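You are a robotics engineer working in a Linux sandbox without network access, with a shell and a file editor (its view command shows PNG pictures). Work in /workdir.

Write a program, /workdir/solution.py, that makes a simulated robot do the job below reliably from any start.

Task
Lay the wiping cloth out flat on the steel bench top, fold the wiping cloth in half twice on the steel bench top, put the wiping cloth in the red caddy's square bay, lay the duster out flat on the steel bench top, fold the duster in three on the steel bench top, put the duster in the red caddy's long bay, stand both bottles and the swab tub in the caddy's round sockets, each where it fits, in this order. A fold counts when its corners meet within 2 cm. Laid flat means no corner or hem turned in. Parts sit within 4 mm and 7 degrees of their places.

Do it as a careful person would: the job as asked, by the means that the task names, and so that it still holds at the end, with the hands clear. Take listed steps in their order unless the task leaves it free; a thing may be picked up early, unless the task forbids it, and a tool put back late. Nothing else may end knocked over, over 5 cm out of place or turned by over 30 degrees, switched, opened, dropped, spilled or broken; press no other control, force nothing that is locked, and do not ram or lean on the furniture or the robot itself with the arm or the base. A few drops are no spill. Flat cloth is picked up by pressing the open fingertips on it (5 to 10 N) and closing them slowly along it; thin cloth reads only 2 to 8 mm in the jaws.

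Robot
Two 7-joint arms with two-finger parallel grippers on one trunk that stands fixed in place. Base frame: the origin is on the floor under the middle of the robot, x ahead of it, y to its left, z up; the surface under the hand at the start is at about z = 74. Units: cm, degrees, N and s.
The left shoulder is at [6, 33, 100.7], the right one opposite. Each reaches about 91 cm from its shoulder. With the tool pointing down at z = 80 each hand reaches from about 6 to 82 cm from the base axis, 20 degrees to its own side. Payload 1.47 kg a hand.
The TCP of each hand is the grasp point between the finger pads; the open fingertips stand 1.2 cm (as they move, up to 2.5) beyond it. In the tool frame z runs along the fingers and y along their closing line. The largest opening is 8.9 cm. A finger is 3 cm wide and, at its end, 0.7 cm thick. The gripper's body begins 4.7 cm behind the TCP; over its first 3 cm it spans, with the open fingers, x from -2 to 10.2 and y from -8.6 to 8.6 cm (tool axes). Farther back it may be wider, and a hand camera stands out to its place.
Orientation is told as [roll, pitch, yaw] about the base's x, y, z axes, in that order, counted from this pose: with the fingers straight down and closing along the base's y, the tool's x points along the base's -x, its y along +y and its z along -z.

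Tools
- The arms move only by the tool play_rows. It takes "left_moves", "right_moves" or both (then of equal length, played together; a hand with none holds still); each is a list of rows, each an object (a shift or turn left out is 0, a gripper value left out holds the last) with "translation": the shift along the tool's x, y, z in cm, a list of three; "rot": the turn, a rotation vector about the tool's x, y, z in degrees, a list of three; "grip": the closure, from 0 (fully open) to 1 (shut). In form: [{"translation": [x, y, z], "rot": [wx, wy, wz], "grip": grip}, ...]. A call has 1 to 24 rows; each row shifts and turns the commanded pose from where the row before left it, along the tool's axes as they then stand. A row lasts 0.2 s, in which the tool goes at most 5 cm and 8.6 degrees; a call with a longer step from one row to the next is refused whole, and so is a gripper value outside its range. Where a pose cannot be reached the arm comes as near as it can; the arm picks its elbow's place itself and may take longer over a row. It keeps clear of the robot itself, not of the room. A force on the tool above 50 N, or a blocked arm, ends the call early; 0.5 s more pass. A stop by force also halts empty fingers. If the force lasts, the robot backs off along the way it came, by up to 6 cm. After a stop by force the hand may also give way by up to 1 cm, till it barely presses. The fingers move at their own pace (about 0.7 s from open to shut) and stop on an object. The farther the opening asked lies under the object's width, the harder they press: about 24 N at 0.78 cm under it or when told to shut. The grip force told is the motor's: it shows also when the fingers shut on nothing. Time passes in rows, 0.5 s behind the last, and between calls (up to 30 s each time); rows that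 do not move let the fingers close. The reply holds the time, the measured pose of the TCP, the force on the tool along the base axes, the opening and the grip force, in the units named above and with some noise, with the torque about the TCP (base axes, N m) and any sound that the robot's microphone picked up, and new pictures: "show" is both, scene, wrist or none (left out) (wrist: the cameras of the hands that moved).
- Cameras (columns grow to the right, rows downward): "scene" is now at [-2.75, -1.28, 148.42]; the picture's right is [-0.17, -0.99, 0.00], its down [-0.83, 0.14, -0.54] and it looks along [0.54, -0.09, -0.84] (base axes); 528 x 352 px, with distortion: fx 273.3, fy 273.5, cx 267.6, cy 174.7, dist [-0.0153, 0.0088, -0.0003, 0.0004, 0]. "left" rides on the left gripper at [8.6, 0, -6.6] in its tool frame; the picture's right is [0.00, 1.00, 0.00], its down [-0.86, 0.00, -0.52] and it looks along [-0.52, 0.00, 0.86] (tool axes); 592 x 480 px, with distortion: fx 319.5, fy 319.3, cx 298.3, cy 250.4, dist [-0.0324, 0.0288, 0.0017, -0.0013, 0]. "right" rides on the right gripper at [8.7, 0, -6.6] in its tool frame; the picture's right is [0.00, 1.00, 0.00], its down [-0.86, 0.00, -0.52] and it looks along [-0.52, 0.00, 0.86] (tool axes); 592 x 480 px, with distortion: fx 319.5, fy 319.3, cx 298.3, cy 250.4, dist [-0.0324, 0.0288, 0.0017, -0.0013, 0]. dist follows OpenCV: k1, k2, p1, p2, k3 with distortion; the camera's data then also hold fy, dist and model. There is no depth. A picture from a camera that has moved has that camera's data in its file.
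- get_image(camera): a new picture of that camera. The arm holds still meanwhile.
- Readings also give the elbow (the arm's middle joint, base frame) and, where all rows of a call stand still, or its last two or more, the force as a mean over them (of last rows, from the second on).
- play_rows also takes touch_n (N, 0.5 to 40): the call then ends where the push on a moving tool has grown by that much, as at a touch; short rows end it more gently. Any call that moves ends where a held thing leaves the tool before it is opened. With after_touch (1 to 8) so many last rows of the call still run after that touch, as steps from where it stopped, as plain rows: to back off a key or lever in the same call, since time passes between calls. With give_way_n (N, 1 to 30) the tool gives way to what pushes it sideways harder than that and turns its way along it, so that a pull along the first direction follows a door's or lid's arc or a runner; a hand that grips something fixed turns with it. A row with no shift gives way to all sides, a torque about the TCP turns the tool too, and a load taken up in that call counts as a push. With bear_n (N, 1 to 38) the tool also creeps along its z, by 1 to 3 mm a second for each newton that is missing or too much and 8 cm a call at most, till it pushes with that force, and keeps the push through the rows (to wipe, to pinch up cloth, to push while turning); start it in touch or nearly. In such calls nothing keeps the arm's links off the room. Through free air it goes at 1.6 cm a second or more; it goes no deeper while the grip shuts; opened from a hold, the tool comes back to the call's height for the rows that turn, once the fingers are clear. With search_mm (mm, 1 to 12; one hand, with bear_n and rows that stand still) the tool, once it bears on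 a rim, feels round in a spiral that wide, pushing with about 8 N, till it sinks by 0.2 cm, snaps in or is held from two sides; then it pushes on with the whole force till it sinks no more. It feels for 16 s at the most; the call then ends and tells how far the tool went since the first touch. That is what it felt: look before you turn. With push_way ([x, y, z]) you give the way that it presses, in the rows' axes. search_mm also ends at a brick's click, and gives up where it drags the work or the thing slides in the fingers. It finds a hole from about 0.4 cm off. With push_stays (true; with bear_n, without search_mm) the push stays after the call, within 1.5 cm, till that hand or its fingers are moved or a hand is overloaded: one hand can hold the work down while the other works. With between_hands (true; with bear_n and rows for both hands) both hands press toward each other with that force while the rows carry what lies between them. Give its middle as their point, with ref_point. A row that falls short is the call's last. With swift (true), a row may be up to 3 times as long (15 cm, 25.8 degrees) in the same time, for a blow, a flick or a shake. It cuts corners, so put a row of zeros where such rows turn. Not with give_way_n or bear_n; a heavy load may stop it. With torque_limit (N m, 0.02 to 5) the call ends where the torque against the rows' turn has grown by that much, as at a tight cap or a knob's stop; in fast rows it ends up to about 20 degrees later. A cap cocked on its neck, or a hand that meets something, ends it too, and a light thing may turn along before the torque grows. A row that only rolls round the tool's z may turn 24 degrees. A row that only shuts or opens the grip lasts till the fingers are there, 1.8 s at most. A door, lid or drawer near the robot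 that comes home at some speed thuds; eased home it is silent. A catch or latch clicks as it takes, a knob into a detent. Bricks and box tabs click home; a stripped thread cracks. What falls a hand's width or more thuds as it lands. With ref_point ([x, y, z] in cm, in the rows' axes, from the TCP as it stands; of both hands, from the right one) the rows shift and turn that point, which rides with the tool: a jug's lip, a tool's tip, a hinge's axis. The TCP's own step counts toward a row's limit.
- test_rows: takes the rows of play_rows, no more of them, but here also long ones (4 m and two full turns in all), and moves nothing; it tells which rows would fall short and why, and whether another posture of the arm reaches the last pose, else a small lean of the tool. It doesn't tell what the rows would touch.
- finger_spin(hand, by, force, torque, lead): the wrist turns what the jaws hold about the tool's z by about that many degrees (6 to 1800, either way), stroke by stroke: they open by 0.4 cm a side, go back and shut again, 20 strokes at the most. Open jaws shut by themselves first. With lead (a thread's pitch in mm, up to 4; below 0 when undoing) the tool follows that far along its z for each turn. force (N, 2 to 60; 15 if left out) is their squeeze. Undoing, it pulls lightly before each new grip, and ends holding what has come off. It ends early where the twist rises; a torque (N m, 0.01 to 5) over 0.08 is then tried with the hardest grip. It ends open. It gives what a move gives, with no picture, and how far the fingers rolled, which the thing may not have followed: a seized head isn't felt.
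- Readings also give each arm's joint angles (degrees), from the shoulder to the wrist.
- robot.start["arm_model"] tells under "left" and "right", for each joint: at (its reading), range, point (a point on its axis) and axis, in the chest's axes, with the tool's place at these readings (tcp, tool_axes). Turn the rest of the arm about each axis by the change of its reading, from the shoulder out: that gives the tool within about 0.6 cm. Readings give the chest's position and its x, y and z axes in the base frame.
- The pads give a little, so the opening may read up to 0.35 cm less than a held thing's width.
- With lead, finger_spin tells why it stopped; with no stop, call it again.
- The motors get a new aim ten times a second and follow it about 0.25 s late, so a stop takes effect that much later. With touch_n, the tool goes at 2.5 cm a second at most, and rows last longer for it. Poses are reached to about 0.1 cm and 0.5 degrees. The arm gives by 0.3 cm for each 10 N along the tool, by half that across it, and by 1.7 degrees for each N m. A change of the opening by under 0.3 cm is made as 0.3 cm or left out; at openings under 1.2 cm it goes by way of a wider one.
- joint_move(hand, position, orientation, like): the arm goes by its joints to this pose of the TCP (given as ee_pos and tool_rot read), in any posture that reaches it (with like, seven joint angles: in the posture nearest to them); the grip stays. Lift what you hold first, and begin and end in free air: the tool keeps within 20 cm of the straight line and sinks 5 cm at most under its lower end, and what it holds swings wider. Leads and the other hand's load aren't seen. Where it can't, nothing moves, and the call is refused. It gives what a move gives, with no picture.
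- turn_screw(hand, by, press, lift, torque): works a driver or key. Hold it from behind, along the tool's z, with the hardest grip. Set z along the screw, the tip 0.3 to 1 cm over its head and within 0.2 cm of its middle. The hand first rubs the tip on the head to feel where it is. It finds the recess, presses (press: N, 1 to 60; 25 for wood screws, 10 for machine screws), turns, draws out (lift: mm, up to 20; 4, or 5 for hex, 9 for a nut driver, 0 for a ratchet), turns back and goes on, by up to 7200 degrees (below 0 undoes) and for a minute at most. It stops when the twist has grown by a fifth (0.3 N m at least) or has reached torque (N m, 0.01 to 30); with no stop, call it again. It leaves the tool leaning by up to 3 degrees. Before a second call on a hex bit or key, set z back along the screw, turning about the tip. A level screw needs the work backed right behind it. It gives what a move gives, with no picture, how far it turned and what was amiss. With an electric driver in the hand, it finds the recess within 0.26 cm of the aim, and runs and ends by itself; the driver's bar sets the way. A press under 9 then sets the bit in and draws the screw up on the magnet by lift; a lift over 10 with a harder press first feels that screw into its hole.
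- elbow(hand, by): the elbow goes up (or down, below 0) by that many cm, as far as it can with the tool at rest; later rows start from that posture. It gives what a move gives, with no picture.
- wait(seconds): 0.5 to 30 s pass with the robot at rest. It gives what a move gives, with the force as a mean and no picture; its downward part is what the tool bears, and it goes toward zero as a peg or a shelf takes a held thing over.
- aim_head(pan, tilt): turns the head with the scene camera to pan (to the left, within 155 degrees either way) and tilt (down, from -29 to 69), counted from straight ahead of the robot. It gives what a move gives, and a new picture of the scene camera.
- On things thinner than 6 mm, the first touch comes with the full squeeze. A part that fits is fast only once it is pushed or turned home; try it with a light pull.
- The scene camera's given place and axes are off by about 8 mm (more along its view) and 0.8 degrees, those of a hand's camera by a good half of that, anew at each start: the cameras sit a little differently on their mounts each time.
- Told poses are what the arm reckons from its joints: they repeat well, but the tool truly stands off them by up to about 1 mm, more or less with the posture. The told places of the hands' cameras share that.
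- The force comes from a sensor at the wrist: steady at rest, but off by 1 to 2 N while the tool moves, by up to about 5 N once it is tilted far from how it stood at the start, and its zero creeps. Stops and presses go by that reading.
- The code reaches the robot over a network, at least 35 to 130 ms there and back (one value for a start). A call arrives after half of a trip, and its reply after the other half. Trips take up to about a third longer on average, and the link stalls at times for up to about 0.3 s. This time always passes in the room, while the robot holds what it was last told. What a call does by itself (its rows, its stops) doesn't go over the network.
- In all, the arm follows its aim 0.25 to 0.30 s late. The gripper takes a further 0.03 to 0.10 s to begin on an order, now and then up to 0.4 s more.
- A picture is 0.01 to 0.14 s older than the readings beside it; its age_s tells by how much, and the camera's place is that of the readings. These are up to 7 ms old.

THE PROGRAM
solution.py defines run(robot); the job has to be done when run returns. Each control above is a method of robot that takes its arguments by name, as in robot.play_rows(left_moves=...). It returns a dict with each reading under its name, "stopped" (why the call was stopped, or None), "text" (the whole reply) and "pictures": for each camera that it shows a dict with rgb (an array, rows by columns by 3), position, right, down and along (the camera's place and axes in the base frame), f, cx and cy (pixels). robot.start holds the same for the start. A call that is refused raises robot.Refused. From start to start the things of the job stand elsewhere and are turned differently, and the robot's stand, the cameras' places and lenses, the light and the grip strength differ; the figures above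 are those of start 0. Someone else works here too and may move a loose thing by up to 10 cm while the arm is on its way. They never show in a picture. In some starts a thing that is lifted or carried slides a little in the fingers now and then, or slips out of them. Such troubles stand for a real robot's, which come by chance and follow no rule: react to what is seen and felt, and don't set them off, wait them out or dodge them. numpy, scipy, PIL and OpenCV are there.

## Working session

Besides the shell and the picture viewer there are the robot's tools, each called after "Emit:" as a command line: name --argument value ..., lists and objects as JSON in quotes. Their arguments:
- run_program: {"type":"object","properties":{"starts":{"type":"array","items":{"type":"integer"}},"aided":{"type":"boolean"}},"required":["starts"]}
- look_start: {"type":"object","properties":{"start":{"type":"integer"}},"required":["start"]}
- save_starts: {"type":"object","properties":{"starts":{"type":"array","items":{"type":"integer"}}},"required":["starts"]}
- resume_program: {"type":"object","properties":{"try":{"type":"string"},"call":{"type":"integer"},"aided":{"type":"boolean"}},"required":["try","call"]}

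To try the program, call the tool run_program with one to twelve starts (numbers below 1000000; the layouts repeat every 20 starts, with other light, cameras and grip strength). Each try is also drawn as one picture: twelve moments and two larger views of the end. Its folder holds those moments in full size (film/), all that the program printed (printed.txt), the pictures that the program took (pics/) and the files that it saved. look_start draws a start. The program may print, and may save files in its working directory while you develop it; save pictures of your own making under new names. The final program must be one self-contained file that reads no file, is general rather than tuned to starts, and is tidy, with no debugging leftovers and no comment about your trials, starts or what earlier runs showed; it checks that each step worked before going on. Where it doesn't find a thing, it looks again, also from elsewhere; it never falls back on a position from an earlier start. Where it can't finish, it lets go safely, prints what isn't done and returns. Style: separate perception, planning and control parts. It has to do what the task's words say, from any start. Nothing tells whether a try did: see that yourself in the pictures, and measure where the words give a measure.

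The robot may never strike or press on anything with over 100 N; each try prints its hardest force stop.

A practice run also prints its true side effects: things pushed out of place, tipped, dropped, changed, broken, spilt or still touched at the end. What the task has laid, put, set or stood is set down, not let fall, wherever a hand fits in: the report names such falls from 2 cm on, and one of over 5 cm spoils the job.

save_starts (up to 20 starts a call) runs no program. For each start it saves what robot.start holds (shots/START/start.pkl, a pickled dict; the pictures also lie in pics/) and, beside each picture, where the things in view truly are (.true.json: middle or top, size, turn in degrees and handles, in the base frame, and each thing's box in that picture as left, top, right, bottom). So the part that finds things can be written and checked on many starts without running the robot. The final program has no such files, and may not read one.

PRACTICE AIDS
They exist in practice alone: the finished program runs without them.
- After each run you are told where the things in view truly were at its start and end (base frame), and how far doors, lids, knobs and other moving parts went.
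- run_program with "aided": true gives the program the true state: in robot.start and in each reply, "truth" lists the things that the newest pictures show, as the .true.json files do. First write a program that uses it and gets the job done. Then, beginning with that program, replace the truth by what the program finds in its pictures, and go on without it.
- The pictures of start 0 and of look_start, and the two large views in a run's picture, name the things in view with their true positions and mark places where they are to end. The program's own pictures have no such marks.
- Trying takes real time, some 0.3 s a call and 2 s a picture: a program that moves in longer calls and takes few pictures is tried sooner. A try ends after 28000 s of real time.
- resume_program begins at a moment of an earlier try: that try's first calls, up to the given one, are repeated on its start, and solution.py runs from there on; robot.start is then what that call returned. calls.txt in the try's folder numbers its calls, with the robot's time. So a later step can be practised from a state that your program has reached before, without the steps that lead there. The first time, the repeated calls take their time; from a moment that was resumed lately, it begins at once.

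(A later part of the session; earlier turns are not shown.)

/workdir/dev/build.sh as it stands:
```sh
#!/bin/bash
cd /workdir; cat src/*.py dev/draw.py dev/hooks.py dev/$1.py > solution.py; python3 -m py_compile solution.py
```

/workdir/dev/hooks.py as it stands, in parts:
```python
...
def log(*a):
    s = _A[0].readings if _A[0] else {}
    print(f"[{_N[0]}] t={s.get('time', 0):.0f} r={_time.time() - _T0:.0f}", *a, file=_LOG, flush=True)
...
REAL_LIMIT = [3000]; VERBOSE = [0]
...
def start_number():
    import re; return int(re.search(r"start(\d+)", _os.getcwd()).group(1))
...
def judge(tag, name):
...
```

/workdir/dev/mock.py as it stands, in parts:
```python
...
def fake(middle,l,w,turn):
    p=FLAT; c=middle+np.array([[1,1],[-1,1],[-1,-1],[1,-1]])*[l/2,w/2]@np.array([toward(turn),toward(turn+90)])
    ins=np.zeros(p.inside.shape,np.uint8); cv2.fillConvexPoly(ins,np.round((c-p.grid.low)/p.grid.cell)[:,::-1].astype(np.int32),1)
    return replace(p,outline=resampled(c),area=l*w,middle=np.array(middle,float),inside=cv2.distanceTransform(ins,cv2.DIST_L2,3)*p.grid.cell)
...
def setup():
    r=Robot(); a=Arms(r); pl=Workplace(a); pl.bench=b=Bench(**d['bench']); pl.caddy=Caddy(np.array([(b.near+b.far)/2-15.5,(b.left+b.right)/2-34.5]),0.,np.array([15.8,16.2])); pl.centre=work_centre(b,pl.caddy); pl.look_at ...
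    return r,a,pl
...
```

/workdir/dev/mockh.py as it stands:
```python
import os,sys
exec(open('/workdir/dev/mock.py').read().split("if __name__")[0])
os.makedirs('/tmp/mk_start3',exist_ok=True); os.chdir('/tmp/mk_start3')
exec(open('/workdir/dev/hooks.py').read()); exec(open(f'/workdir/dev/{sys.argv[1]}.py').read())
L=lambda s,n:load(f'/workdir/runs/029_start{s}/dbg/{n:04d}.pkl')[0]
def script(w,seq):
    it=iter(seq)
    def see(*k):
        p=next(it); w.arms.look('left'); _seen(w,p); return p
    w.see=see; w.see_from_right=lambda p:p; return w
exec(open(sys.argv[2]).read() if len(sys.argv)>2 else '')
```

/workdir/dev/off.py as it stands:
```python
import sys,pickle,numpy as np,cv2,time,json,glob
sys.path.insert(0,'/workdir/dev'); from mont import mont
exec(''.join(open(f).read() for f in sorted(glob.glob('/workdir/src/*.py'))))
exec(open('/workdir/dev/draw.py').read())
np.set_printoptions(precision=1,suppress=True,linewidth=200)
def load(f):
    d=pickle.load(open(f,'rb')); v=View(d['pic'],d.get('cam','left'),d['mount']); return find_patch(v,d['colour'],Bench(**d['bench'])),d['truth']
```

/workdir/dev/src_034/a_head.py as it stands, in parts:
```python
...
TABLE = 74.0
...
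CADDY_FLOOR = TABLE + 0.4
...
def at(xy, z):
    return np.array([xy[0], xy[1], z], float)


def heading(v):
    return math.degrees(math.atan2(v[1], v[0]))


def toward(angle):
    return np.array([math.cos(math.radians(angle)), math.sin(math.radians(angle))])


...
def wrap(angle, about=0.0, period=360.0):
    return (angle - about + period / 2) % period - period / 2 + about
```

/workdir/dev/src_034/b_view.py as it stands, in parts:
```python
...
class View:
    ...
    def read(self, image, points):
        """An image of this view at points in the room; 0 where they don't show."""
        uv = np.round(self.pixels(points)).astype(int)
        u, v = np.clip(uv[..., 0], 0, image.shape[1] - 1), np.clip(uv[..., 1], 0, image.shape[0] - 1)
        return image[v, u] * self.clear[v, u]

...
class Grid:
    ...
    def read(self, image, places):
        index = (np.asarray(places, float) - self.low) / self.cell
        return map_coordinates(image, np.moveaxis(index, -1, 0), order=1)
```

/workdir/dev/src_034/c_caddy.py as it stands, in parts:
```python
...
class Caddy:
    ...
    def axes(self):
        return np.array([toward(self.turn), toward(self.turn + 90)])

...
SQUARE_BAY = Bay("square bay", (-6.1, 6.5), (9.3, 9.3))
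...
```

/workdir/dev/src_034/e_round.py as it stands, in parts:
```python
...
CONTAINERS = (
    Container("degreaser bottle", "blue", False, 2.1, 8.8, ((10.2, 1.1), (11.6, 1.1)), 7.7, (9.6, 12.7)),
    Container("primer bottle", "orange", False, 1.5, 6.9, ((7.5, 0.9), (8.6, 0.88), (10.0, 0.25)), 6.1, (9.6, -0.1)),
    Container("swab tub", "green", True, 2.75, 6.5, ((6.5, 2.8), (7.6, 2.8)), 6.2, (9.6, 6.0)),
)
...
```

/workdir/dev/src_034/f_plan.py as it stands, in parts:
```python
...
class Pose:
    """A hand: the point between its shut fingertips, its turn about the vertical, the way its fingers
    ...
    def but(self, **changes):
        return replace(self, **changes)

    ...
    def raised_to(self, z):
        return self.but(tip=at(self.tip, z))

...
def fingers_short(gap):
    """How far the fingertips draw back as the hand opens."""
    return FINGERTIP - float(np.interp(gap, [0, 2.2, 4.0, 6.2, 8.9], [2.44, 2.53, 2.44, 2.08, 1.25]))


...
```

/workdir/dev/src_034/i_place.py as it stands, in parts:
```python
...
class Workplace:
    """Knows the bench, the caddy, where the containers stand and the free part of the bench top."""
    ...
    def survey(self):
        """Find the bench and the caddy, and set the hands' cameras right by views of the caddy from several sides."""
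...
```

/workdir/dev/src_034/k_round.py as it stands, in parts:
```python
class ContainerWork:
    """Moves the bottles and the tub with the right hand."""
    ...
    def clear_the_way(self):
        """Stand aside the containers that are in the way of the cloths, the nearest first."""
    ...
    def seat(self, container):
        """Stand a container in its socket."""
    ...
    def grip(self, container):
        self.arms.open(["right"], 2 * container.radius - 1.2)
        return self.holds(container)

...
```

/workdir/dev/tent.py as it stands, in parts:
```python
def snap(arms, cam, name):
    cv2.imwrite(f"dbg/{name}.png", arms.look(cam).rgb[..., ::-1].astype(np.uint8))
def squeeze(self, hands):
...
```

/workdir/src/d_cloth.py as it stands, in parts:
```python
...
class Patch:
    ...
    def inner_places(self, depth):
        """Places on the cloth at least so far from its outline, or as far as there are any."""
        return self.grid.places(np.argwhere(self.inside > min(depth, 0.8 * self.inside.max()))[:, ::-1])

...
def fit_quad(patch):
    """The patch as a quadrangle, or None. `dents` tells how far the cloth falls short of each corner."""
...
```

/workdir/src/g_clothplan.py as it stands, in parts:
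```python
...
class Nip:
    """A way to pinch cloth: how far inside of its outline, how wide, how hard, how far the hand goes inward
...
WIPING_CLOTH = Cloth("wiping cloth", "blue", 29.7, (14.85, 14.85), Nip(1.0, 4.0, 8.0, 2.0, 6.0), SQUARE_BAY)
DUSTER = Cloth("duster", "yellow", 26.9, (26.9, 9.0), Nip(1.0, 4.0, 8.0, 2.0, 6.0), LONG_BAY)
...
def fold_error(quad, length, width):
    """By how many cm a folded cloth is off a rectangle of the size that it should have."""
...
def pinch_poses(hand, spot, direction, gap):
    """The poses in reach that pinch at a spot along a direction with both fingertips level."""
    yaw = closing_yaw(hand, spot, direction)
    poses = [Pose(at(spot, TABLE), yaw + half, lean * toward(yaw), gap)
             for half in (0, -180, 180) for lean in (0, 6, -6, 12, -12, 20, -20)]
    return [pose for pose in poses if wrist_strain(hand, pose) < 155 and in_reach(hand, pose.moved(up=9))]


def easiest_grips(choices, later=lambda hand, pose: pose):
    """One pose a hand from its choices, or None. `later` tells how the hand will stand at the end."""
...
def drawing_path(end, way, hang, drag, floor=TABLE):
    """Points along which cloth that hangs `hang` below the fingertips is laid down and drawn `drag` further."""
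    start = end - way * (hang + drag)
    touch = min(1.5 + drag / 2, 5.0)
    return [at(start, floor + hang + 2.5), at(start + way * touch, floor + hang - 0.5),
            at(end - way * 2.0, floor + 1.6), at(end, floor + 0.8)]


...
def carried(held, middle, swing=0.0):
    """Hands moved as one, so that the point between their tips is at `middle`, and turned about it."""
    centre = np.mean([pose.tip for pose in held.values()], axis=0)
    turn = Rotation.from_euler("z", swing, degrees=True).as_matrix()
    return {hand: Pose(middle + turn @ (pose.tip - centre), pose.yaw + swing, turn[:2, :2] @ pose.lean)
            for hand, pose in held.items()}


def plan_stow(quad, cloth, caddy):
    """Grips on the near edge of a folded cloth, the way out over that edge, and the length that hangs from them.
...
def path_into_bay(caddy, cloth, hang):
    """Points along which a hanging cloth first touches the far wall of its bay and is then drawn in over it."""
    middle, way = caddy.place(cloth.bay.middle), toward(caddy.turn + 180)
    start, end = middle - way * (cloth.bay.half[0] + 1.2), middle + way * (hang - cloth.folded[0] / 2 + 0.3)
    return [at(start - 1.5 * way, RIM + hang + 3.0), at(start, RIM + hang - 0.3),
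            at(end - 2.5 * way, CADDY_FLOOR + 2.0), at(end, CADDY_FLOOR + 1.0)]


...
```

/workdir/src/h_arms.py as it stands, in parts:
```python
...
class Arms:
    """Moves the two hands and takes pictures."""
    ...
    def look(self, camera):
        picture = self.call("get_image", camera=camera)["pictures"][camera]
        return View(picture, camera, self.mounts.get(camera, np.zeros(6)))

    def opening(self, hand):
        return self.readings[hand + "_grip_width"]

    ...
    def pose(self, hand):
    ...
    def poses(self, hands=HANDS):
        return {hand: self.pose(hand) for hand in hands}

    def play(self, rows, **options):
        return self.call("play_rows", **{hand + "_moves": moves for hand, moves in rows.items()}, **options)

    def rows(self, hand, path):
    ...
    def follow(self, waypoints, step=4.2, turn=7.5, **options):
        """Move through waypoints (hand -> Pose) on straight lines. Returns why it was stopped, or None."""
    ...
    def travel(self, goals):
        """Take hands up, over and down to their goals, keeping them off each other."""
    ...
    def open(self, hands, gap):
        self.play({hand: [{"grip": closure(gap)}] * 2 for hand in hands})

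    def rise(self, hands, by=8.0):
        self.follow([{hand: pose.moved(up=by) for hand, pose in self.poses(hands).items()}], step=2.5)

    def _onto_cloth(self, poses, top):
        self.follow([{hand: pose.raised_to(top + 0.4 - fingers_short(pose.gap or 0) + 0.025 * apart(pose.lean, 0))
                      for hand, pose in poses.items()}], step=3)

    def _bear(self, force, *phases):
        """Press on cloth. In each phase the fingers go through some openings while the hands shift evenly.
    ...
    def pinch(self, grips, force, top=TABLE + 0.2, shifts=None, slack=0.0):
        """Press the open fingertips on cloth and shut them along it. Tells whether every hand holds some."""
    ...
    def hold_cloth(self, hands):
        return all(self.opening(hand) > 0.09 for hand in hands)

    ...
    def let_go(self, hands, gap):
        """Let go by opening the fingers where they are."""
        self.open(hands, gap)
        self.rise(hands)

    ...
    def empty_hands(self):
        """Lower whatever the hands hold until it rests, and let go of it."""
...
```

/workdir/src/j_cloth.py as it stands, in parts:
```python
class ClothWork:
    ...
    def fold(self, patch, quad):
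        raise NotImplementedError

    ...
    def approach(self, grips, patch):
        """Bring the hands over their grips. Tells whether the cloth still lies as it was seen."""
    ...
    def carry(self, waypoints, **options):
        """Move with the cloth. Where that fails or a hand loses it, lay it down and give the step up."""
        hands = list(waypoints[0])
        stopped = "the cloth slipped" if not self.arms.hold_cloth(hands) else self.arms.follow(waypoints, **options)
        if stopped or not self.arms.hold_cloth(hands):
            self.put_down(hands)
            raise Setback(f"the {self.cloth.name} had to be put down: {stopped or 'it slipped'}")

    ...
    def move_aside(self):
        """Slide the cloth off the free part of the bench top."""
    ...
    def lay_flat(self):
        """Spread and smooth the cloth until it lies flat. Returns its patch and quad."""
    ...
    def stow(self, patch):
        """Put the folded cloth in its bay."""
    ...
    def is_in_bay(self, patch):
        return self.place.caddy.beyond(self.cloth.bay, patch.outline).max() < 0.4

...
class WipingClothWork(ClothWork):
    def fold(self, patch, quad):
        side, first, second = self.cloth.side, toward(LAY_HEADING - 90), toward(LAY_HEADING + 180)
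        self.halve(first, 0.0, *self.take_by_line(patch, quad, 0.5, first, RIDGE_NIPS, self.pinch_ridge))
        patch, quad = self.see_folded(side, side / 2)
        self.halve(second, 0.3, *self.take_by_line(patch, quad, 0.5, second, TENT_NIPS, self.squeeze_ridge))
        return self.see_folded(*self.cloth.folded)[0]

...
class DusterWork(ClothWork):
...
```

```bash
cd /workdir; cat > dev/n9.py <<'E'
REAL_LIMIT[0] = 2450
def snap(arms, cam, name):
    cv2.imwrite(f"dbg/{name}.png", arms.look(cam).rgb[..., ::-1].astype(np.uint8))
def dump(w):
    arms, place = w.arms, w.place
    patch = w.see()
    if place.caddy.gap(patch.outline).min() < 0.5: return
    inner = patch.inner_places(3.0); spot = inner[np.argmin(np.hypot(*(inner - patch.middle).T))]
    grips = easiest_grips({"right": pinch_poses("right", spot, toward(0), 7.0)}); w.approach(grips, patch)
    arms.pinch(grips, 14.0, TABLE + 0.5); m = place.caddy.place(SQUARE_BAY.middle); yaw = arms.pose("right").yaw
    arms.follow([{"right": Pose(p, yaw)} for p in (at(spot, TABLE + 26), at(m, TABLE + 26), at(m, TABLE + 4))], step=3); arms.let_go(["right"], 6)
def flip_up(arms, grip, out, nip):
    """inner fingertip stays; the outer pad rises as it pushes"""
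    arms._onto_cloth({"right": grip}, TABLE + 0.5); arms.play({"right": [{}] * 6}, bear_n=nip.force)
    p = arms.pose("right"); base = grip.lean + nip.tilt * out; path = []
    def inner_tip(pose):
        y = pose.axes[:, 1] * -np.sign(pose.axes[:2, 1] @ out); return pose.tip - fingers_short(pose.gap) * pose.axes[:, 2] + y * pose.gap / 2
    pin = inner_tip(p.but(gap=grip.gap))
    for gap, tilt in ((2.9, -6), (2.5, -6), (2.2, -1), (2.0, 6), (1.8, 13), (1.5, 18), (1.1, 16), (0.7, 10), (0.3, 4), (0, 0), (0, 0), (0, 0)):
        q = Pose(p.tip, p.yaw, base + tilt * out, gap); q.tip = q.tip + pin - inner_tip(q.but(gap=max(gap, 0.3))); path.append(q)
    arms.play({"right": arms.rows("right", path)})
    arms.rise(["right"], 1.5); log("pinched", "(flip)", [arms.opening("right")]); return arms.hold_cloth(["right"])
def press_out(arms, way, floor):
    p = arms.pose("right"); arms.open(["right"], 3.2)
    arms.follow([{"right": q} for q in (p.raised_to(floor + 3.0), p.moved(0.7 * way).raised_to(floor + 3.0).but(gap=0.0), p.moved(0.7 * way).raised_to(floor + 3.0))], step=1.5)
    SNAP("r")
    arms.follow([{"right": p.moved(d * way).raised_to(floor + z)} for d, z in ((0.7, 2.2), (0.0, 1.6), (-0.8, 0.8))], step=0.5)
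    arms.play({"right": [{}] * 6}, bear_n=6.0); arms.rise(["right"])
SNAP = lambda name: None
WAYS = {"flip": Nip(0.6, 3.4, 7.0, 1.7, 6.0), "press": Nip(1.6, 5.2, 9.0, 2.6, 4.0), "tips": Nip(1.6, 5.2, 9.0, 2.6, 4.0), "press0": Nip(1.0, 4.0, 8.0, 2.0, 6.0)}
def carry_duster(w, patch, mode, into_bay):
    global SNAP
    arms, place = w.arms, w.place; nip = WAYS[mode]; w.cloth = replace(w.cloth, lip=nip); log("LIP", mode, "bay" if into_bay else "bench")
    grips, out, hang = plan_stow(fit_quad(patch), w.cloth, place.caddy)
    if not w.approach(grips, patch): return
    ok = flip_up(arms, grips["right"], out, nip) if mode == "flip" else arms.pinch(grips, nip.force, TABLE + 0.5, dict.fromkeys(grips, -nip.shift * out))
    snap(arms, "right", f"g{_N[0]}")
    if not ok: return arms.let_go(["right"], 3.0)
    if arms.opening("right") < 0.5: hang += 0.8
    held = arms.poses(grips); way = toward(place.caddy.turn + 180) if into_bay else toward(200)
    middle, swing = held["right"].xy, wrap(heading(way) - heading(out)); floor = CADDY_FLOOR if into_bay else TABLE
    if into_bay: w.whereabouts = place.caddy.place(w.cloth.bay.middle); path = path_into_bay(place.caddy, w.cloth, hang)
    else: path = drawing_path(place.centre + way * (hang - 13.4), way, hang, 4.0, TABLE + 0.2); w.whereabouts = place.centre
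    w.carry([carried(held, at(middle - 0.3 * hang * out, TABLE + 0.6 * hang)), carried(held, at(middle - 0.7 * hang * out, path[0][2]))], step=1.5)
    w.carry([carried(held, path[0], swing)], step=2.0, turn=4); snap(arms, "scene", f"h{_N[0]}"); judge("hang", "duster")
    w.carry([carried(held, point, swing) for point in path[:1] * 4 + path[1:]], step=1.2)
    SNAP = lambda name: None
    if not into_bay:
        v = toward(110); arms.travel({"left": Pose(at(path[-1][:2] - 3 * way + 15 * v, TABLE + 6), 290, -40 * v, 8.9)})
        SNAP = lambda name: snap(arms, "left", f"s{_N[0]}{name}")
    SNAP("a")
    if mode == "flip" and arms.opening("right") < 0.5: arms.let_go(["right"], 3.0)
    elif mode == "tips":
        arms._onto_cloth(arms.poses(["right"]), floor + 0.1)
        arms._bear(5.0, *({"right": (gaps, shift * way)} for gaps, shift in ((np.linspace(0, 4.0, 7)[1:], -2.0), ([4.0] * 3, -1.0), ([4.0] * 4, 3.0)))); arms.rise(["right"])
    else: press_out(arms, way, floor)
    SNAP("z"); return True
def practise(w, patch, modes):
    done = 0
    for k in range(4):
        moved = carry_duster(w, patch, modes[k % len(modes)], done == 1); done += bool(moved)
        patch = w.see(44.0); quad = fit_quad(patch); err = fold_error(quad, *w.cloth.folded)
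        if done == 2: return w.is_in_bay(patch)
        if quad is None or err > 6: return
def main(robot):
    n = start_number() % 12
    arms = Arms(robot); _A[0] = arms; place = Workplace(arms); place.survey()
    containers = ContainerWork(arms, place); containers.clear_the_way()
    blue, w = WipingClothWork(arms, place, replace(WIPING_CLOTH, lip=(Nip(1.0, 4.0, 8.0, 2.0, 6.0), Nip(0.6, 3.8, 5.0, 1.9, 6.0))[n % 2])), DusterWork(arms, place, DUSTER)
    w.move_aside()
    try: blue.stow(blue.fold(*blue.lay_flat()))
    except Trouble: arms.empty_hands(); log("DUMP"); dump(blue)
    modes = [("flip", "press"), ("press", "flip"), ("tips", "press0"), ("press0", "tips")][n % 4]
    for _ in range(2):
        try: practise(w, w.fold(*w.lay_flat()), modes); break
        except Setback: pass
    for c in CONTAINERS: containers.seat(c)
E
cat > /tmp/t1.py <<'E'
r,a,pl=setup(); _A[0]=a; c=pl.centre
w=script(WipingClothWork(a,pl,WIPING_CLOTH),[fake(c,29.7,29.7,20),fake(c,29.7,14.9,20)]+[fake(c,14.9,14.9,20)]+[fake(pl.caddy.place(SQUARE_BAY.middle),14.9,14.9,0),fake(c,20,14,0)])
w.stow(w.fold(*w.lay_flat())); dump(w)
for modes in (("flip","press"),("tips","press0")):
    w=script(DusterWork(a,pl,DUSTER),[fake(c,26.9,26.9,20)]+[fake(c,26.9,9,20)]*6)
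    practise(w,w.fold(*w.lay_flat()),modes)
print(open('log.txt').read()[-3000:])
E
python3 dev/mock.py | cut -c1-200 | head -4; python3 dev/mockh.py n9 /tmp/t1.py | cut -c1-150 | grep -v -E "SEE|JUDGE"; bash dev/build.sh n9
```

```text
[47.7  3. ] [ 45.2 -41.1]
blue 128.39999999999998
duster 514.0000000000001
dict_values([array([ 73.2, -51.1]), array([ 73.2, -35.1]), array([ 71.2, -24.6])])
! 
[94] t=148 r=1    ! 
[96] t=154 r=1    ! 
[97] t=157 r=1    ! 
[98] t=159 r=1    ! 
[100] t=160 r=1    ! 
[101] t=162 r=1    ! 
[103] t=162 r=1 LIP press bay
[104] t=163 r=1    ! 
[105] t=165 r=1    ! 
[107] t=166 r=1    ! 
[110] t=171 r=1    ! 
[110] t=171 r=1 pinched (9.0,) [0.4]
[112] t=176 r=1    ! 
[113] t=181 r=1    ! 
[114] t=182 r=1    ! 
[116] t=188 r=1    ! 
[117] t=192 r=1    ! 
[118] t=192 r=1    ! 
[119] t=194 r=1    ! 
[120] t=196 r=1    ! 
[122] t=199 r=1    ! 
[123] t=199 r=1 NOT IN BAY [ 1.3 56.3]
[124] t=199 r=2 FLAT yellow {}
[125] t=200 r=2    ! 
[126] t=203 r=2    ! 
[127] t=205 r=2 joint_move left [23.6 17.7  0.  96.8  0.  65.5 43.6] [0 0 0 0 0 0 0] 2.0s out 0.0
[127] t=205 r=2    ! 
[128] t=207 r=2 joint_move right [ 50.6   3.2   0.  115.8   0.   61.   30.6] [0 0 0 0 0 0 0] 2.0s out 0.0
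[128] t=207 r=2    ! 
[129] t=208 r=2    ! 
[131] t=209 r=2    ! 
[134] t=214 r=2    ! 
[134] t=214 r=2 pinched (8.0,) [0.4, 0.4]
[135] t=219 r=2    ! 
[136] t=220 r=2    ! 
[137] t=221 r=2    ! 
[138] t=222 r=2    ! 
[139] t=222 r=2 LIP tips bench
[140] t=223 r=2    ! 
[141] t=226 r=2    ! 
[142] t=228 r=2 joint_move left [ -9.5 -34.1   0.  136.6   0.   77.5  80.5] [0 0 0 0 0 0 0] 2.0s out 0.0
[142] t=228 r=2    ! 
[143] t=230 r=2 joint_move right [ 47.5  -4.8   0.  125.9   0.   55.4 -63.8] [0 0 0 0 0 0 0] 2.0s out 0.0
[143] t=230 r=2    ! 
[144] t=231 r=2    ! 
[146] t=232 r=2    ! 
[149] t=237 r=2    ! 
[149] t=237 r=2 pinched (9.0,) [0.4]
[151] t=241 r=2    ! 
[152] t=243 r=2    ! 
[154] t=248 r=2    ! 
[155] t=251 r=2    ! 
[156] t=253 r=2    ! 
[158] t=254 r=2    ! 
[160] t=259 r=2    ! 
[162] t=259 r=2 LIP press0 bay
[163] t=261 r=2    ! 
[164] t=263 r=2    ! 
[166] t=264 r=2    ! 
[169] t=268 r=2    ! 
[169] t=268 r=2 pinched (8.0,) [0.4]
[171] t=274 r=2    ! 
[172] t=279 r=2    ! 
[173] t=280 r=2    ! 
[175] t=286 r=2    ! 
[176] t=290 r=2    ! 
[177] t=290 r=2    ! 
[178] t=292 r=2    ! 
[179] t=294 r=2    ! 
[181] t=297 r=2    ! 
[182] t=297 r=2 NOT IN BAY [ 1.3 56.3]
```

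Emit:
run_program --starts '[52,53,54,55,56,57,58,59,60,61,62,63]' --aided true

```text
start 52: the program ran to its end; ended at 926 s after 448 calls; force stops 0; side effects: none; picture: runs/036_start52/film.png
truly, at the start (base frame, cm): wiping cloth middle [38.3, 19.9, 75.5], its own corners [[37.3, 28.1, 74.1], [32.3, 20.2, 74.1], [40.8, 7.7, 74.1], [49.7, 23.9, 74.1]], 35% lying open; steel bench top top [61.0, -5.0, 74.0], turned -90.0 degrees; red caddy's square bay top [39.4, -33.0, 74.4], turned -90.0 degrees; duster middle [60.5, 26.9, 76.0], its own corners [[62.7, 35.9, 74.5], [60.0, 27.8, 74.1], [59.6, 16.8, 74.1], [61.6, 30.2, 78.1]], 20% lying open; red caddy's long bay top [45.5, -49.1, 74.4], turned -90.0 degrees; degreaser bottle middle [71.6, -14.4, 79.8], turned 91.0 degrees; swab tub middle [73.6, -37.9, 77.8], turned 63.0 degrees; primer bottle middle [69.9, -25.4, 79.0], turned -21.0 degrees; caddy middle [45.5, -39.5, 75.5], turned -90.0 degrees
truly, at the end (base frame, cm): wiping cloth middle [40.5, -33.2, 74.8], its own corners [[47.3, -26.3, 74.5], [48.0, -27.1, 74.6], [48.4, -27.0, 75.1], [47.9, -27.0, 75.3]], 26% lying open; steel bench top top [61.0, -5.0, 74.0], turned -90.0 degrees; red caddy's square bay top [39.4, -33.0, 74.4], turned -90.0 degrees; duster middle [39.2, -49.2, 75.5], its own corners [[49.7, -44.9, 75.3], [40.0, -48.1, 75.6], [32.4, -50.8, 74.6], [49.9, -53.6, 74.6]], 29% lying open; red caddy's long bay top [45.5, -49.1, 74.4], turned -90.0 degrees; degreaser bottle middle [55.1, -26.7, 80.2], turned 165.0 degrees; swab tub middle [55.1, -33.4, 78.2], turned -27.0 degrees; primer bottle middle [55.1, -39.8, 79.4], turned -118.0 degrees; caddy middle [45.5, -39.5, 75.5], turned -90.0 degrees

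start 53: the program ran to its end; ended at 1094 s after 526 calls; force stops 0; side effects: wc duster is still touched; picture: runs/036_start53/film.png
truly, at the start (base frame, cm): wiping cloth middle [30.4, 34.8, 75.6], its own corners [[29.2, 43.5, 74.1], [25.8, 34.1, 74.1], [35.4, 24.5, 74.1], [43.5, 39.3, 74.1]], 37% lying open; steel bench top top [56.0, 10.0, 74.0], turned -90.0 degrees; red caddy's square bay top [34.4, -18.0, 74.4], turned -90.0 degrees; duster middle [56.4, 44.2, 75.8], its own corners [[61.9, 51.9, 74.5], [56.2, 44.8, 74.1], [51.5, 35.0, 74.1], [59.7, 47.0, 78.4]], 22% lying open; red caddy's long bay top [40.5, -34.1, 74.4], turned -90.0 degrees; degreaser bottle middle [71.7, -32.5, 79.8], turned 153.0 degrees; swab tub middle [71.8, -6.0, 77.8], turned -151.0 degrees; primer bottle middle [68.5, -23.3, 79.0], turned -180.0 degrees
truly, at the end (base frame, cm): wiping cloth middle [35.0, -18.2, 74.9], its own corners [[42.1, -11.4, 75.2], [43.7, -14.0, 76.3], [43.7, -14.2, 75.9], [41.6, -12.2, 74.5]], 28% lying open; steel bench top top [56.0, 10.0, 74.0], turned -90.0 degrees; red caddy's square bay top [34.4, -18.0, 74.4], turned -90.0 degrees; duster middle [50.2, 20.3, 74.3], its own corners [[46.9, 30.3, 74.1], [40.4, 30.2, 75.3], [40.9, 6.6, 74.1], [58.8, 10.0, 74.0]], 70% lying open; red caddy's long bay top [40.5, -34.1, 74.4], turned -90.0 degrees; degreaser bottle middle [71.7, -32.5, 79.8], turned 153.0 degrees; swab tub middle [71.8, -6.0, 77.8], turned -151.0 degrees; primer bottle middle [68.5, -23.3, 79.0], turned -180.0 degrees; caddy middle [40.5, -24.5, 75.5], turned -90.0 degrees

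start 54: the program ran to its end; ended at 745 s after 377 calls; force stops 0; side effects: none; picture: runs/036_start54/film.png
truly, at the start (base frame, cm): wiping cloth middle [32.6, 29.0, 75.6], its own corners [[32.1, 38.0, 74.1], [29.4, 28.9, 74.1], [36.0, 18.1, 74.2], [43.8, 33.3, 74.1]], 36% lying open; steel bench top top [56.0, 0.0, 74.0], turned -90.0 degrees; red caddy's square bay top [34.4, -28.0, 74.4], turned -90.0 degrees; duster middle [59.5, 29.9, 75.7], its own corners [[59.7, 39.9, 74.3], [58.7, 31.6, 74.2], [57.3, 18.5, 74.1], [59.7, 33.1, 77.6]], 22% lying open; red caddy's long bay top [40.5, -44.1, 74.4], turned -90.0 degrees; degreaser bottle middle [65.3, -48.3, 79.8], turned -27.0 degrees; swab tub middle [65.7, -19.2, 77.8], turned -65.0 degrees; primer bottle middle [75.1, -36.6, 79.0], turned -72.0 degrees; caddy middle [40.5, -34.5, 75.5], turned -90.0 degrees
truly, at the end (base frame, cm): wiping cloth middle [35.8, -27.5, 74.8], its own corners [[42.9, -20.3, 75.0], [42.9, -20.3, 74.7], [42.4, -20.5, 74.5], [41.2, -21.6, 76.9]], 26% lying open; steel bench top top [56.0, 0.0, 74.0], turned -90.0 degrees; red caddy's square bay top [34.4, -28.0, 74.4], turned -90.0 degrees; duster middle [37.2, -43.9, 75.2], its own corners [[33.8, -40.7, 76.4], [49.4, -41.3, 75.3], [50.6, -44.8, 75.2], [26.8, -50.2, 74.5]], 33% lying open; red caddy's long bay top [40.5, -44.1, 74.4], turned -90.0 degrees; degreaser bottle middle [50.1, -21.7, 80.2], turned 78.0 degrees; swab tub middle [50.1, -28.4, 78.2], turned 150.0 degrees; primer bottle middle [50.1, -34.6, 79.4], turned -159.0 degrees; caddy middle [40.5, -34.5, 75.5], turned -90.0 degrees

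start 55: the program ran to its end; ended at 838 s after 398 calls; force stops 0; side effects: none; picture: runs/036_start55/film.png
truly, at the start (base frame, cm): wiping cloth middle [42.0, 41.4, 75.5], its own corners [[41.5, 50.1, 74.1], [38.3, 40.8, 74.1], [39.2, 26.9, 74.1], [54.4, 43.9, 74.1]], 36% lying open; steel bench top top [66.0, 15.0, 74.0], turned -90.0 degrees; red caddy's square bay top [44.4, -13.0, 74.4], turned -90.0 degrees; duster middle [68.7, 40.3, 75.8], its own corners [[71.9, 49.1, 74.3], [68.8, 40.9, 74.1], [66.5, 29.9, 74.1], [70.5, 43.8, 77.5]], 22% lying open; red caddy's long bay top [50.5, -29.1, 74.4], turned -90.0 degrees; degreaser bottle middle [73.2, -32.6, 79.8], turned -39.0 degrees; swab tub middle [79.9, -0.6, 77.8], turned 35.0 degrees; primer bottle middle [72.6, -17.6, 79.0], turned 81.0 degrees; caddy middle [50.5, -19.5, 75.5], turned -90.0 degrees
truly, at the end (base frame, cm): wiping cloth middle [44.8, -12.4, 74.8], its own corners [[50.7, -5.2, 74.5], [52.0, -5.7, 74.5], [52.0, -5.1, 75.0], [51.4, -5.2, 75.2]], 26% lying open; steel bench top top [66.0, 15.0, 74.0], turned -90.0 degrees; red caddy's square bay top [44.4, -13.0, 74.4], turned -90.0 degrees; duster middle [52.2, -27.9, 75.2], its own corners [[64.2, -21.6, 77.3], [38.8, -24.4, 75.6], [46.6, -30.4, 74.5], [58.7, -26.5, 75.3]], 39% lying open; red caddy's long bay top [50.5, -29.1, 74.4], turned -90.0 degrees; degreaser bottle middle [60.2, -6.9, 80.2], turned 51.0 degrees; swab tub middle [60.1, -13.7, 78.2], turned 100.0 degrees; primer bottle middle [60.1, -19.6, 79.4], turned -27.0 degrees; caddy middle [50.5, -19.5, 75.5], turned -90.0 degrees

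start 56: the program ran to its end; ended at 1219 s after 577 calls; force stops 0; side effects: wc duster is still touched; picture: runs/036_start56/film.png
truly, at the start (base frame, cm): wiping cloth middle [39.5, 34.0, 75.8], its own corners [[36.9, 43.0, 74.1], [36.4, 33.5, 74.1], [43.3, 21.7, 74.1], [54.2, 36.7, 74.1]], 37% lying open; steel bench top top [61.0, 10.0, 74.0], turned -90.0 degrees; red caddy's square bay top [39.4, -18.0, 74.4], turned -90.0 degrees; duster middle [64.4, 35.7, 75.9], its own corners [[65.4, 44.9, 74.4], [63.6, 36.3, 74.1], [63.2, 25.4, 74.1], [65.6, 38.8, 78.4]], 21% lying open; red caddy's long bay top [45.5, -34.1, 74.4], turned -90.0 degrees; degreaser bottle middle [77.5, -3.4, 79.8], turned 164.0 degrees; swab tub middle [71.2, -22.8, 77.8], turned 136.0 degrees; primer bottle middle [72.0, -30.5, 79.0], turned 9.0 degrees
truly, at the end (base frame, cm): wiping cloth middle [40.2, -17.2, 74.8], its own corners [[45.6, -9.5, 74.5], [47.4, -10.9, 74.6], [47.4, -9.8, 75.0], [46.8, -9.9, 75.2]], 26% lying open; red caddy's square bay top [39.4, -18.0, 74.4], turned -90.0 degrees; duster middle [49.0, 17.5, 74.2], its own corners [[37.2, 27.8, 74.1], [43.8, 3.0, 74.0], [63.3, 8.4, 75.5], [54.4, 32.2, 75.5]], 85% lying open; red caddy's long bay top [45.5, -34.1, 74.4], turned -90.0 degrees; degreaser bottle middle [77.5, -3.4, 79.8], turned 164.0 degrees; caddy middle [45.5, -24.5, 75.5], turned -90.0 degrees

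start 57: the program ran to its end; ended at 873 s after 455 calls; force stops 0; side effects: none; picture: runs/036_start57/film.png
truly, at the start (base frame, cm): wiping cloth middle [37.4, 23.3, 75.7], its own corners [[36.0, 31.8, 74.1], [35.4, 22.6, 74.1], [38.5, 10.8, 74.1], [49.5, 27.4, 74.1]], 36% lying open; steel bench top top [61.0, 0.0, 74.0], turned -90.0 degrees; red caddy's square bay top [39.4, -28.0, 74.4], turned -90.0 degrees; duster middle [68.1, 31.7, 75.7], its own corners [[66.6, 42.3, 74.3], [66.5, 32.8, 74.1], [65.4, 20.0, 74.1], [67.3, 34.6, 78.9]], 24% lying open; red caddy's long bay top [45.5, -44.1, 74.4], turned -90.0 degrees; degreaser bottle middle [66.5, -9.4, 79.8], turned 148.0 degrees; swab tub middle [82.2, -17.6, 77.8], turned 15.0 degrees; primer bottle middle [67.1, -27.2, 79.0], turned 53.0 degrees; caddy middle [45.5, -34.5, 75.5], turned -90.0 degrees
truly, at the end (base frame, cm): wiping cloth middle [39.3, -27.9, 76.1], its own corners [[40.5, -19.3, 74.5], [42.3, -20.0, 74.5], [42.1, -19.0, 75.1], [38.6, -19.7, 75.2]], 17% lying open; steel bench top top [61.0, 0.0, 74.0], turned -90.0 degrees; red caddy's square bay top [39.4, -28.0, 74.4], turned -90.0 degrees; duster middle [44.8, -43.5, 74.9], its own corners [[31.7, -44.0, 75.1], [54.0, -41.6, 74.5], [58.4, -41.9, 76.2], [32.5, -39.2, 75.8]], 40% lying open; red caddy's long bay top [45.5, -44.1, 74.4], turned -90.0 degrees; degreaser bottle middle [55.2, -22.0, 80.2], turned -144.0 degrees; swab tub middle [55.1, -28.7, 78.2], turned 94.0 degrees; primer bottle middle [55.1, -34.7, 79.4], turned -48.0 degrees; caddy middle [45.5, -34.6, 75.5], turned -90.0 degrees

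start 58: the program ran to its end; ended at 1088 s after 510 calls; force stops 0; side effects: none; picture: runs/036_start58/film.png
truly, at the start (base frame, cm): wiping cloth middle [40.1, 21.1, 75.6], its own corners [[35.1, 29.9, 74.1], [36.8, 18.4, 74.1], [46.5, 10.8, 74.1], [49.9, 31.6, 74.1]], 35% lying open; steel bench top top [66.0, -10.0, 74.0], turned -90.0 degrees; red caddy's square bay top [44.4, -38.0, 74.4], turned -90.0 degrees; duster middle [66.1, 25.2, 75.5], its own corners [[67.9, 35.1, 74.4], [66.7, 26.9, 74.1], [62.8, 15.4, 74.1], [54.4, 29.1, 74.1]], 31% lying open; red caddy's long bay top [50.5, -54.1, 74.4], turned -90.0 degrees; degreaser bottle middle [72.9, -25.1, 79.8], turned 83.0 degrees; swab tub middle [85.5, -43.1, 77.8], turned -52.0 degrees; primer bottle middle [64.6, -22.0, 79.0], turned 51.0 degrees; caddy middle [50.5, -44.5, 75.5], turned -90.0 degrees
truly, at the end (base frame, cm): wiping cloth middle [46.0, -37.3, 74.8], its own corners [[51.7, -29.8, 76.0], [51.7, -31.9, 74.8], [53.1, -30.1, 75.1], [52.5, -30.4, 74.5]], 26% lying open; steel bench top top [66.0, -10.0, 74.0], turned -90.0 degrees; red caddy's square bay top [44.4, -38.0, 74.4], turned -90.0 degrees; duster middle [50.5, -53.5, 75.2], its own corners [[63.6, -52.6, 75.1], [38.3, -49.3, 76.7], [42.2, -56.3, 74.5], [60.4, -49.1, 75.5]], 43% lying open; red caddy's long bay top [50.5, -54.1, 74.4], turned -90.0 degrees; degreaser bottle middle [60.2, -31.8, 80.2], turned 169.0 degrees; swab tub middle [60.1, -38.5, 78.2], turned 45.0 degrees; primer bottle middle [60.2, -44.7, 79.4], turned -171.0 degrees; caddy middle [50.5, -44.5, 75.5], turned -90.0 degrees

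start 59: the program ran to its end; ended at 1167 s after 569 calls; force stops 0; side effects: wc duster is still touched; picture: runs/036_start59/film.png
truly, at the start (base frame, cm): wiping cloth middle [38.4, 20.0, 75.6], its own corners [[35.6, 29.5, 74.2], [35.1, 18.6, 74.1], [43.2, 9.9, 74.1], [52.2, 22.2, 74.1]], 35% lying open; steel bench top top [61.0, -5.0, 74.0], turned -90.0 degrees; red caddy's square bay top [39.4, -33.0, 74.4], turned -90.0 degrees; duster middle [61.3, 25.9, 75.8], its own corners [[64.1, 34.9, 74.5], [62.0, 26.0, 74.1], [63.6, 14.2, 74.6], [62.3, 28.9, 79.3]], 25% lying open; red caddy's long bay top [45.5, -49.1, 74.4], turned -90.0 degrees; degreaser bottle middle [67.7, -55.6, 79.8], turned 13.0 degrees; swab tub middle [60.6, -12.4, 77.8], turned -145.0 degrees; primer bottle middle [65.9, -27.4, 79.0], turned -29.0 degrees; caddy middle [45.5, -39.5, 75.5], turned -90.0 degrees
truly, at the end (base frame, cm): wiping cloth middle [39.4, -32.7, 76.3], its own corners [[39.4, -23.9, 75.0], [41.6, -24.8, 74.5], [42.0, -23.7, 75.4], [38.8, -24.0, 76.4]], 19% lying open; steel bench top top [61.0, -5.0, 74.0], turned -90.0 degrees; red caddy's square bay top [39.4, -33.0, 74.4], turned -90.0 degrees; duster middle [47.6, 5.1, 74.8], its own corners [[58.6, 12.5, 74.8], [36.2, 4.1, 77.2], [38.4, 1.3, 74.1], [56.3, 11.8, 75.2]], 35% lying open; red caddy's long bay top [45.5, -49.1, 74.4], turned -90.0 degrees; degreaser bottle middle [67.7, -55.6, 79.8], turned 13.0 degrees; swab tub middle [71.7, -35.8, 77.8], turned -168.0 degrees; primer bottle middle [65.9, -27.4, 79.0], turned -29.0 degrees; caddy middle [45.5, -39.5, 75.5], turned -90.0 degrees

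start 60: the program ran to its end; ended at 971 s after 477 calls; force stops 1, the hardest at 52 N; side effects: none; picture: runs/036_start60/film.png
truly, at the start (base frame, cm): wiping cloth middle [32.4, 20.4, 75.8], its own corners [[28.6, 28.5, 74.2], [30.3, 18.9, 74.1], [39.1, 6.9, 74.1], [39.1, 27.9, 74.1]], 34% lying open; steel bench top top [56.0, -10.0, 74.0], turned -90.0 degrees; red caddy's square bay top [34.4, -38.0, 74.4], turned -90.0 degrees; duster middle [56.7, 19.1, 75.8], its own corners [[55.7, 29.6, 74.5], [56.5, 20.4, 74.1], [58.2, 7.1, 74.1], [54.9, 22.5, 77.9]], 24% lying open; red caddy's long bay top [40.5, -54.1, 74.4], turned -90.0 degrees; degreaser bottle middle [67.1, -54.5, 79.8], turned -174.0 degrees; swab tub middle [69.4, -25.1, 77.8], turned 173.0 degrees; primer bottle middle [79.9, -36.3, 79.0], turned -106.0 degrees; caddy middle [40.5, -44.5, 75.5], turned -90.0 degrees
truly, at the end (base frame, cm): wiping cloth middle [35.2, -37.1, 75.1], its own corners [[41.2, -30.0, 75.5], [40.9, -31.9, 74.9], [42.1, -30.6, 75.4], [40.5, -31.7, 74.5]], 26% lying open; steel bench top top [56.0, -10.0, 74.0], turned -90.0 degrees; red caddy's square bay top [34.4, -38.0, 74.4], turned -90.0 degrees; duster middle [35.2, -54.3, 75.5], its own corners [[46.2, -51.0, 76.6], [31.0, -48.5, 74.5], [28.4, -58.1, 75.1], [43.7, -54.1, 75.1]], 29% lying open; red caddy's long bay top [40.5, -54.1, 74.4], turned -90.0 degrees; degreaser bottle middle [50.2, -31.8, 80.2], turned -65.0 degrees; swab tub middle [50.1, -38.4, 78.2], turned 76.0 degrees; primer bottle middle [50.1, -44.6, 79.4], turned 169.0 degrees; caddy middle [40.5, -44.5, 75.5], turned -90.0 degrees

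start 61: the program ran to its end; ended at 1289 s after 612 calls; force stops 0; side effects: none; picture: runs/036_start61/film.png
truly, at the start (base frame, cm): wiping cloth middle [31.9, 41.5, 75.7], its own corners [[30.3, 50.3, 74.1], [28.0, 41.1, 74.1], [34.7, 30.1, 74.1], [44.9, 46.2, 74.1]], 35% lying open; steel bench top top [56.0, 10.0, 74.0], turned -90.0 degrees; red caddy's square bay top [34.4, -17.9, 74.4], turned -90.0 degrees; duster middle [57.5, 39.7, 76.0], its own corners [[57.4, 48.3, 74.3], [57.0, 40.3, 74.1], [58.3, 28.7, 74.1], [58.3, 43.8, 77.0]], 21% lying open; red caddy's long bay top [40.5, -34.0, 74.4], turned -90.0 degrees; degreaser bottle middle [64.6, -10.3, 79.8], turned -61.0 degrees; swab tub middle [71.3, -32.7, 77.8], turned 142.0 degrees; primer bottle middle [74.4, -11.6, 79.0], turned 49.0 degrees; caddy middle [40.5, -24.5, 75.5], turned -90.0 degrees
truly, at the end (base frame, cm): wiping cloth middle [34.7, -17.4, 74.8], its own corners [[41.1, -10.0, 74.5], [41.6, -10.5, 74.8], [41.9, -10.2, 75.0], [41.4, -10.5, 75.1]], 26% lying open; steel bench top top [56.0, 10.0, 74.0], turned -90.0 degrees; red caddy's square bay top [34.4, -18.0, 74.4], turned -90.0 degrees; duster middle [51.0, 16.5, 74.2], its own corners [[45.8, -1.5, 74.1], [34.4, 21.3, 76.2], [55.7, 34.7, 74.1], [67.3, 12.0, 75.2]], 97% lying open; red caddy's long bay top [40.5, -34.1, 74.4], turned -90.0 degrees; degreaser bottle middle [64.6, -10.3, 79.8], turned -61.0 degrees; swab tub middle [71.3, -32.7, 77.8], turned 142.0 degrees; primer bottle middle [74.4, -11.6, 79.0], turned 49.0 degrees; caddy middle [40.5, -24.5, 75.5], turned -90.0 degrees

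start 62: the program ran to its end; ended at 872 s after 415 calls; force stops 0; side effects: none; picture: runs/036_start62/film.png
truly, at the start (base frame, cm): wiping cloth middle [30.7, 49.4, 75.6], its own corners [[30.5, 57.6, 74.1], [30.5, 49.3, 74.1], [34.3, 38.5, 74.1], [41.5, 54.3, 74.1]], 36% lying open; steel bench top top [56.0, 20.0, 74.0], turned -90.0 degrees; red caddy's square bay top [34.4, -8.0, 74.4], turned -90.0 degrees; duster middle [55.8, 49.6, 75.7], its own corners [[57.7, 58.6, 74.4], [56.5, 50.8, 74.1], [52.8, 38.2, 74.1], [56.4, 52.6, 79.0]], 23% lying open; red caddy's long bay top [40.5, -24.1, 74.4], turned -90.0 degrees; degreaser bottle middle [68.8, -0.8, 79.8], turned -53.0 degrees; swab tub middle [67.6, -21.6, 77.8], turned 80.0 degrees; primer bottle middle [53.3, -38.3, 79.0], turned -143.0 degrees
truly, at the end (base frame, cm): wiping cloth middle [34.8, -7.2, 74.8], its own corners [[40.5, 0.5, 74.5], [41.6, -0.1, 74.5], [41.9, 0.2, 74.6], [41.2, -0.1, 74.9]], 26% lying open; steel bench top top [56.0, 20.0, 74.0], turned -90.0 degrees; red caddy's square bay top [34.4, -8.0, 74.4], turned -90.0 degrees; duster middle [33.4, -25.0, 75.5], its own corners [[45.7, -17.9, 76.8], [44.2, -24.7, 75.8], [34.4, -24.1, 74.9], [25.3, -26.3, 75.7]], 35% lying open; red caddy's long bay top [40.4, -24.1, 74.4], turned -90.0 degrees; degreaser bottle middle [50.1, -1.8, 80.2], turned 10.0 degrees; swab tub middle [50.1, -8.7, 78.2], turned -21.0 degrees; primer bottle middle [50.0, -14.7, 79.4], turned 134.0 degrees; caddy middle [40.5, -14.6, 75.5], turned -90.0 degrees

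start 63: the program ran to its end; ended at 1144 s after 550 calls; force stops 0; side effects: wc duster is still touched; picture: runs/036_start63/film.png
truly, at the start (base frame, cm): wiping cloth middle [32.1, 29.5, 75.6], its own corners [[29.8, 38.1, 74.1], [27.4, 27.8, 74.1], [32.5, 15.9, 74.1], [43.6, 35.8, 74.1]], 34% lying open; steel bench top top [56.0, 0.0, 74.0], turned -90.0 degrees; red caddy's square bay top [34.4, -28.0, 74.4], turned -90.0 degrees; duster middle [55.9, 25.1, 75.8], its own corners [[54.3, 34.2, 74.5], [55.4, 25.6, 74.1], [55.7, 14.0, 74.1], [56.5, 29.2, 77.5]], 21% lying open; red caddy's long bay top [40.5, -44.1, 74.4], turned -90.0 degrees; degreaser bottle middle [70.7, -11.7, 79.8], turned 52.0 degrees; swab tub middle [71.8, -37.6, 77.8], turned 20.0 degrees; primer bottle middle [70.4, -48.1, 79.0], turned -56.0 degrees; caddy middle [40.5, -34.5, 75.5], turned -90.0 degrees
truly, at the end (base frame, cm): wiping cloth middle [35.7, -27.4, 74.8], its own corners [[42.2, -19.8, 74.5], [42.7, -20.2, 74.5], [42.8, -20.2, 74.7], [42.4, -20.7, 74.9]], 26% lying open; red caddy's square bay top [34.4, -28.0, 74.4], turned -90.0 degrees; duster middle [43.2, 9.1, 74.3], its own corners [[58.4, -0.9, 74.1], [33.4, -5.5, 75.4], [27.9, 19.3, 75.1], [54.1, 23.6, 74.1]], 96% lying open
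```

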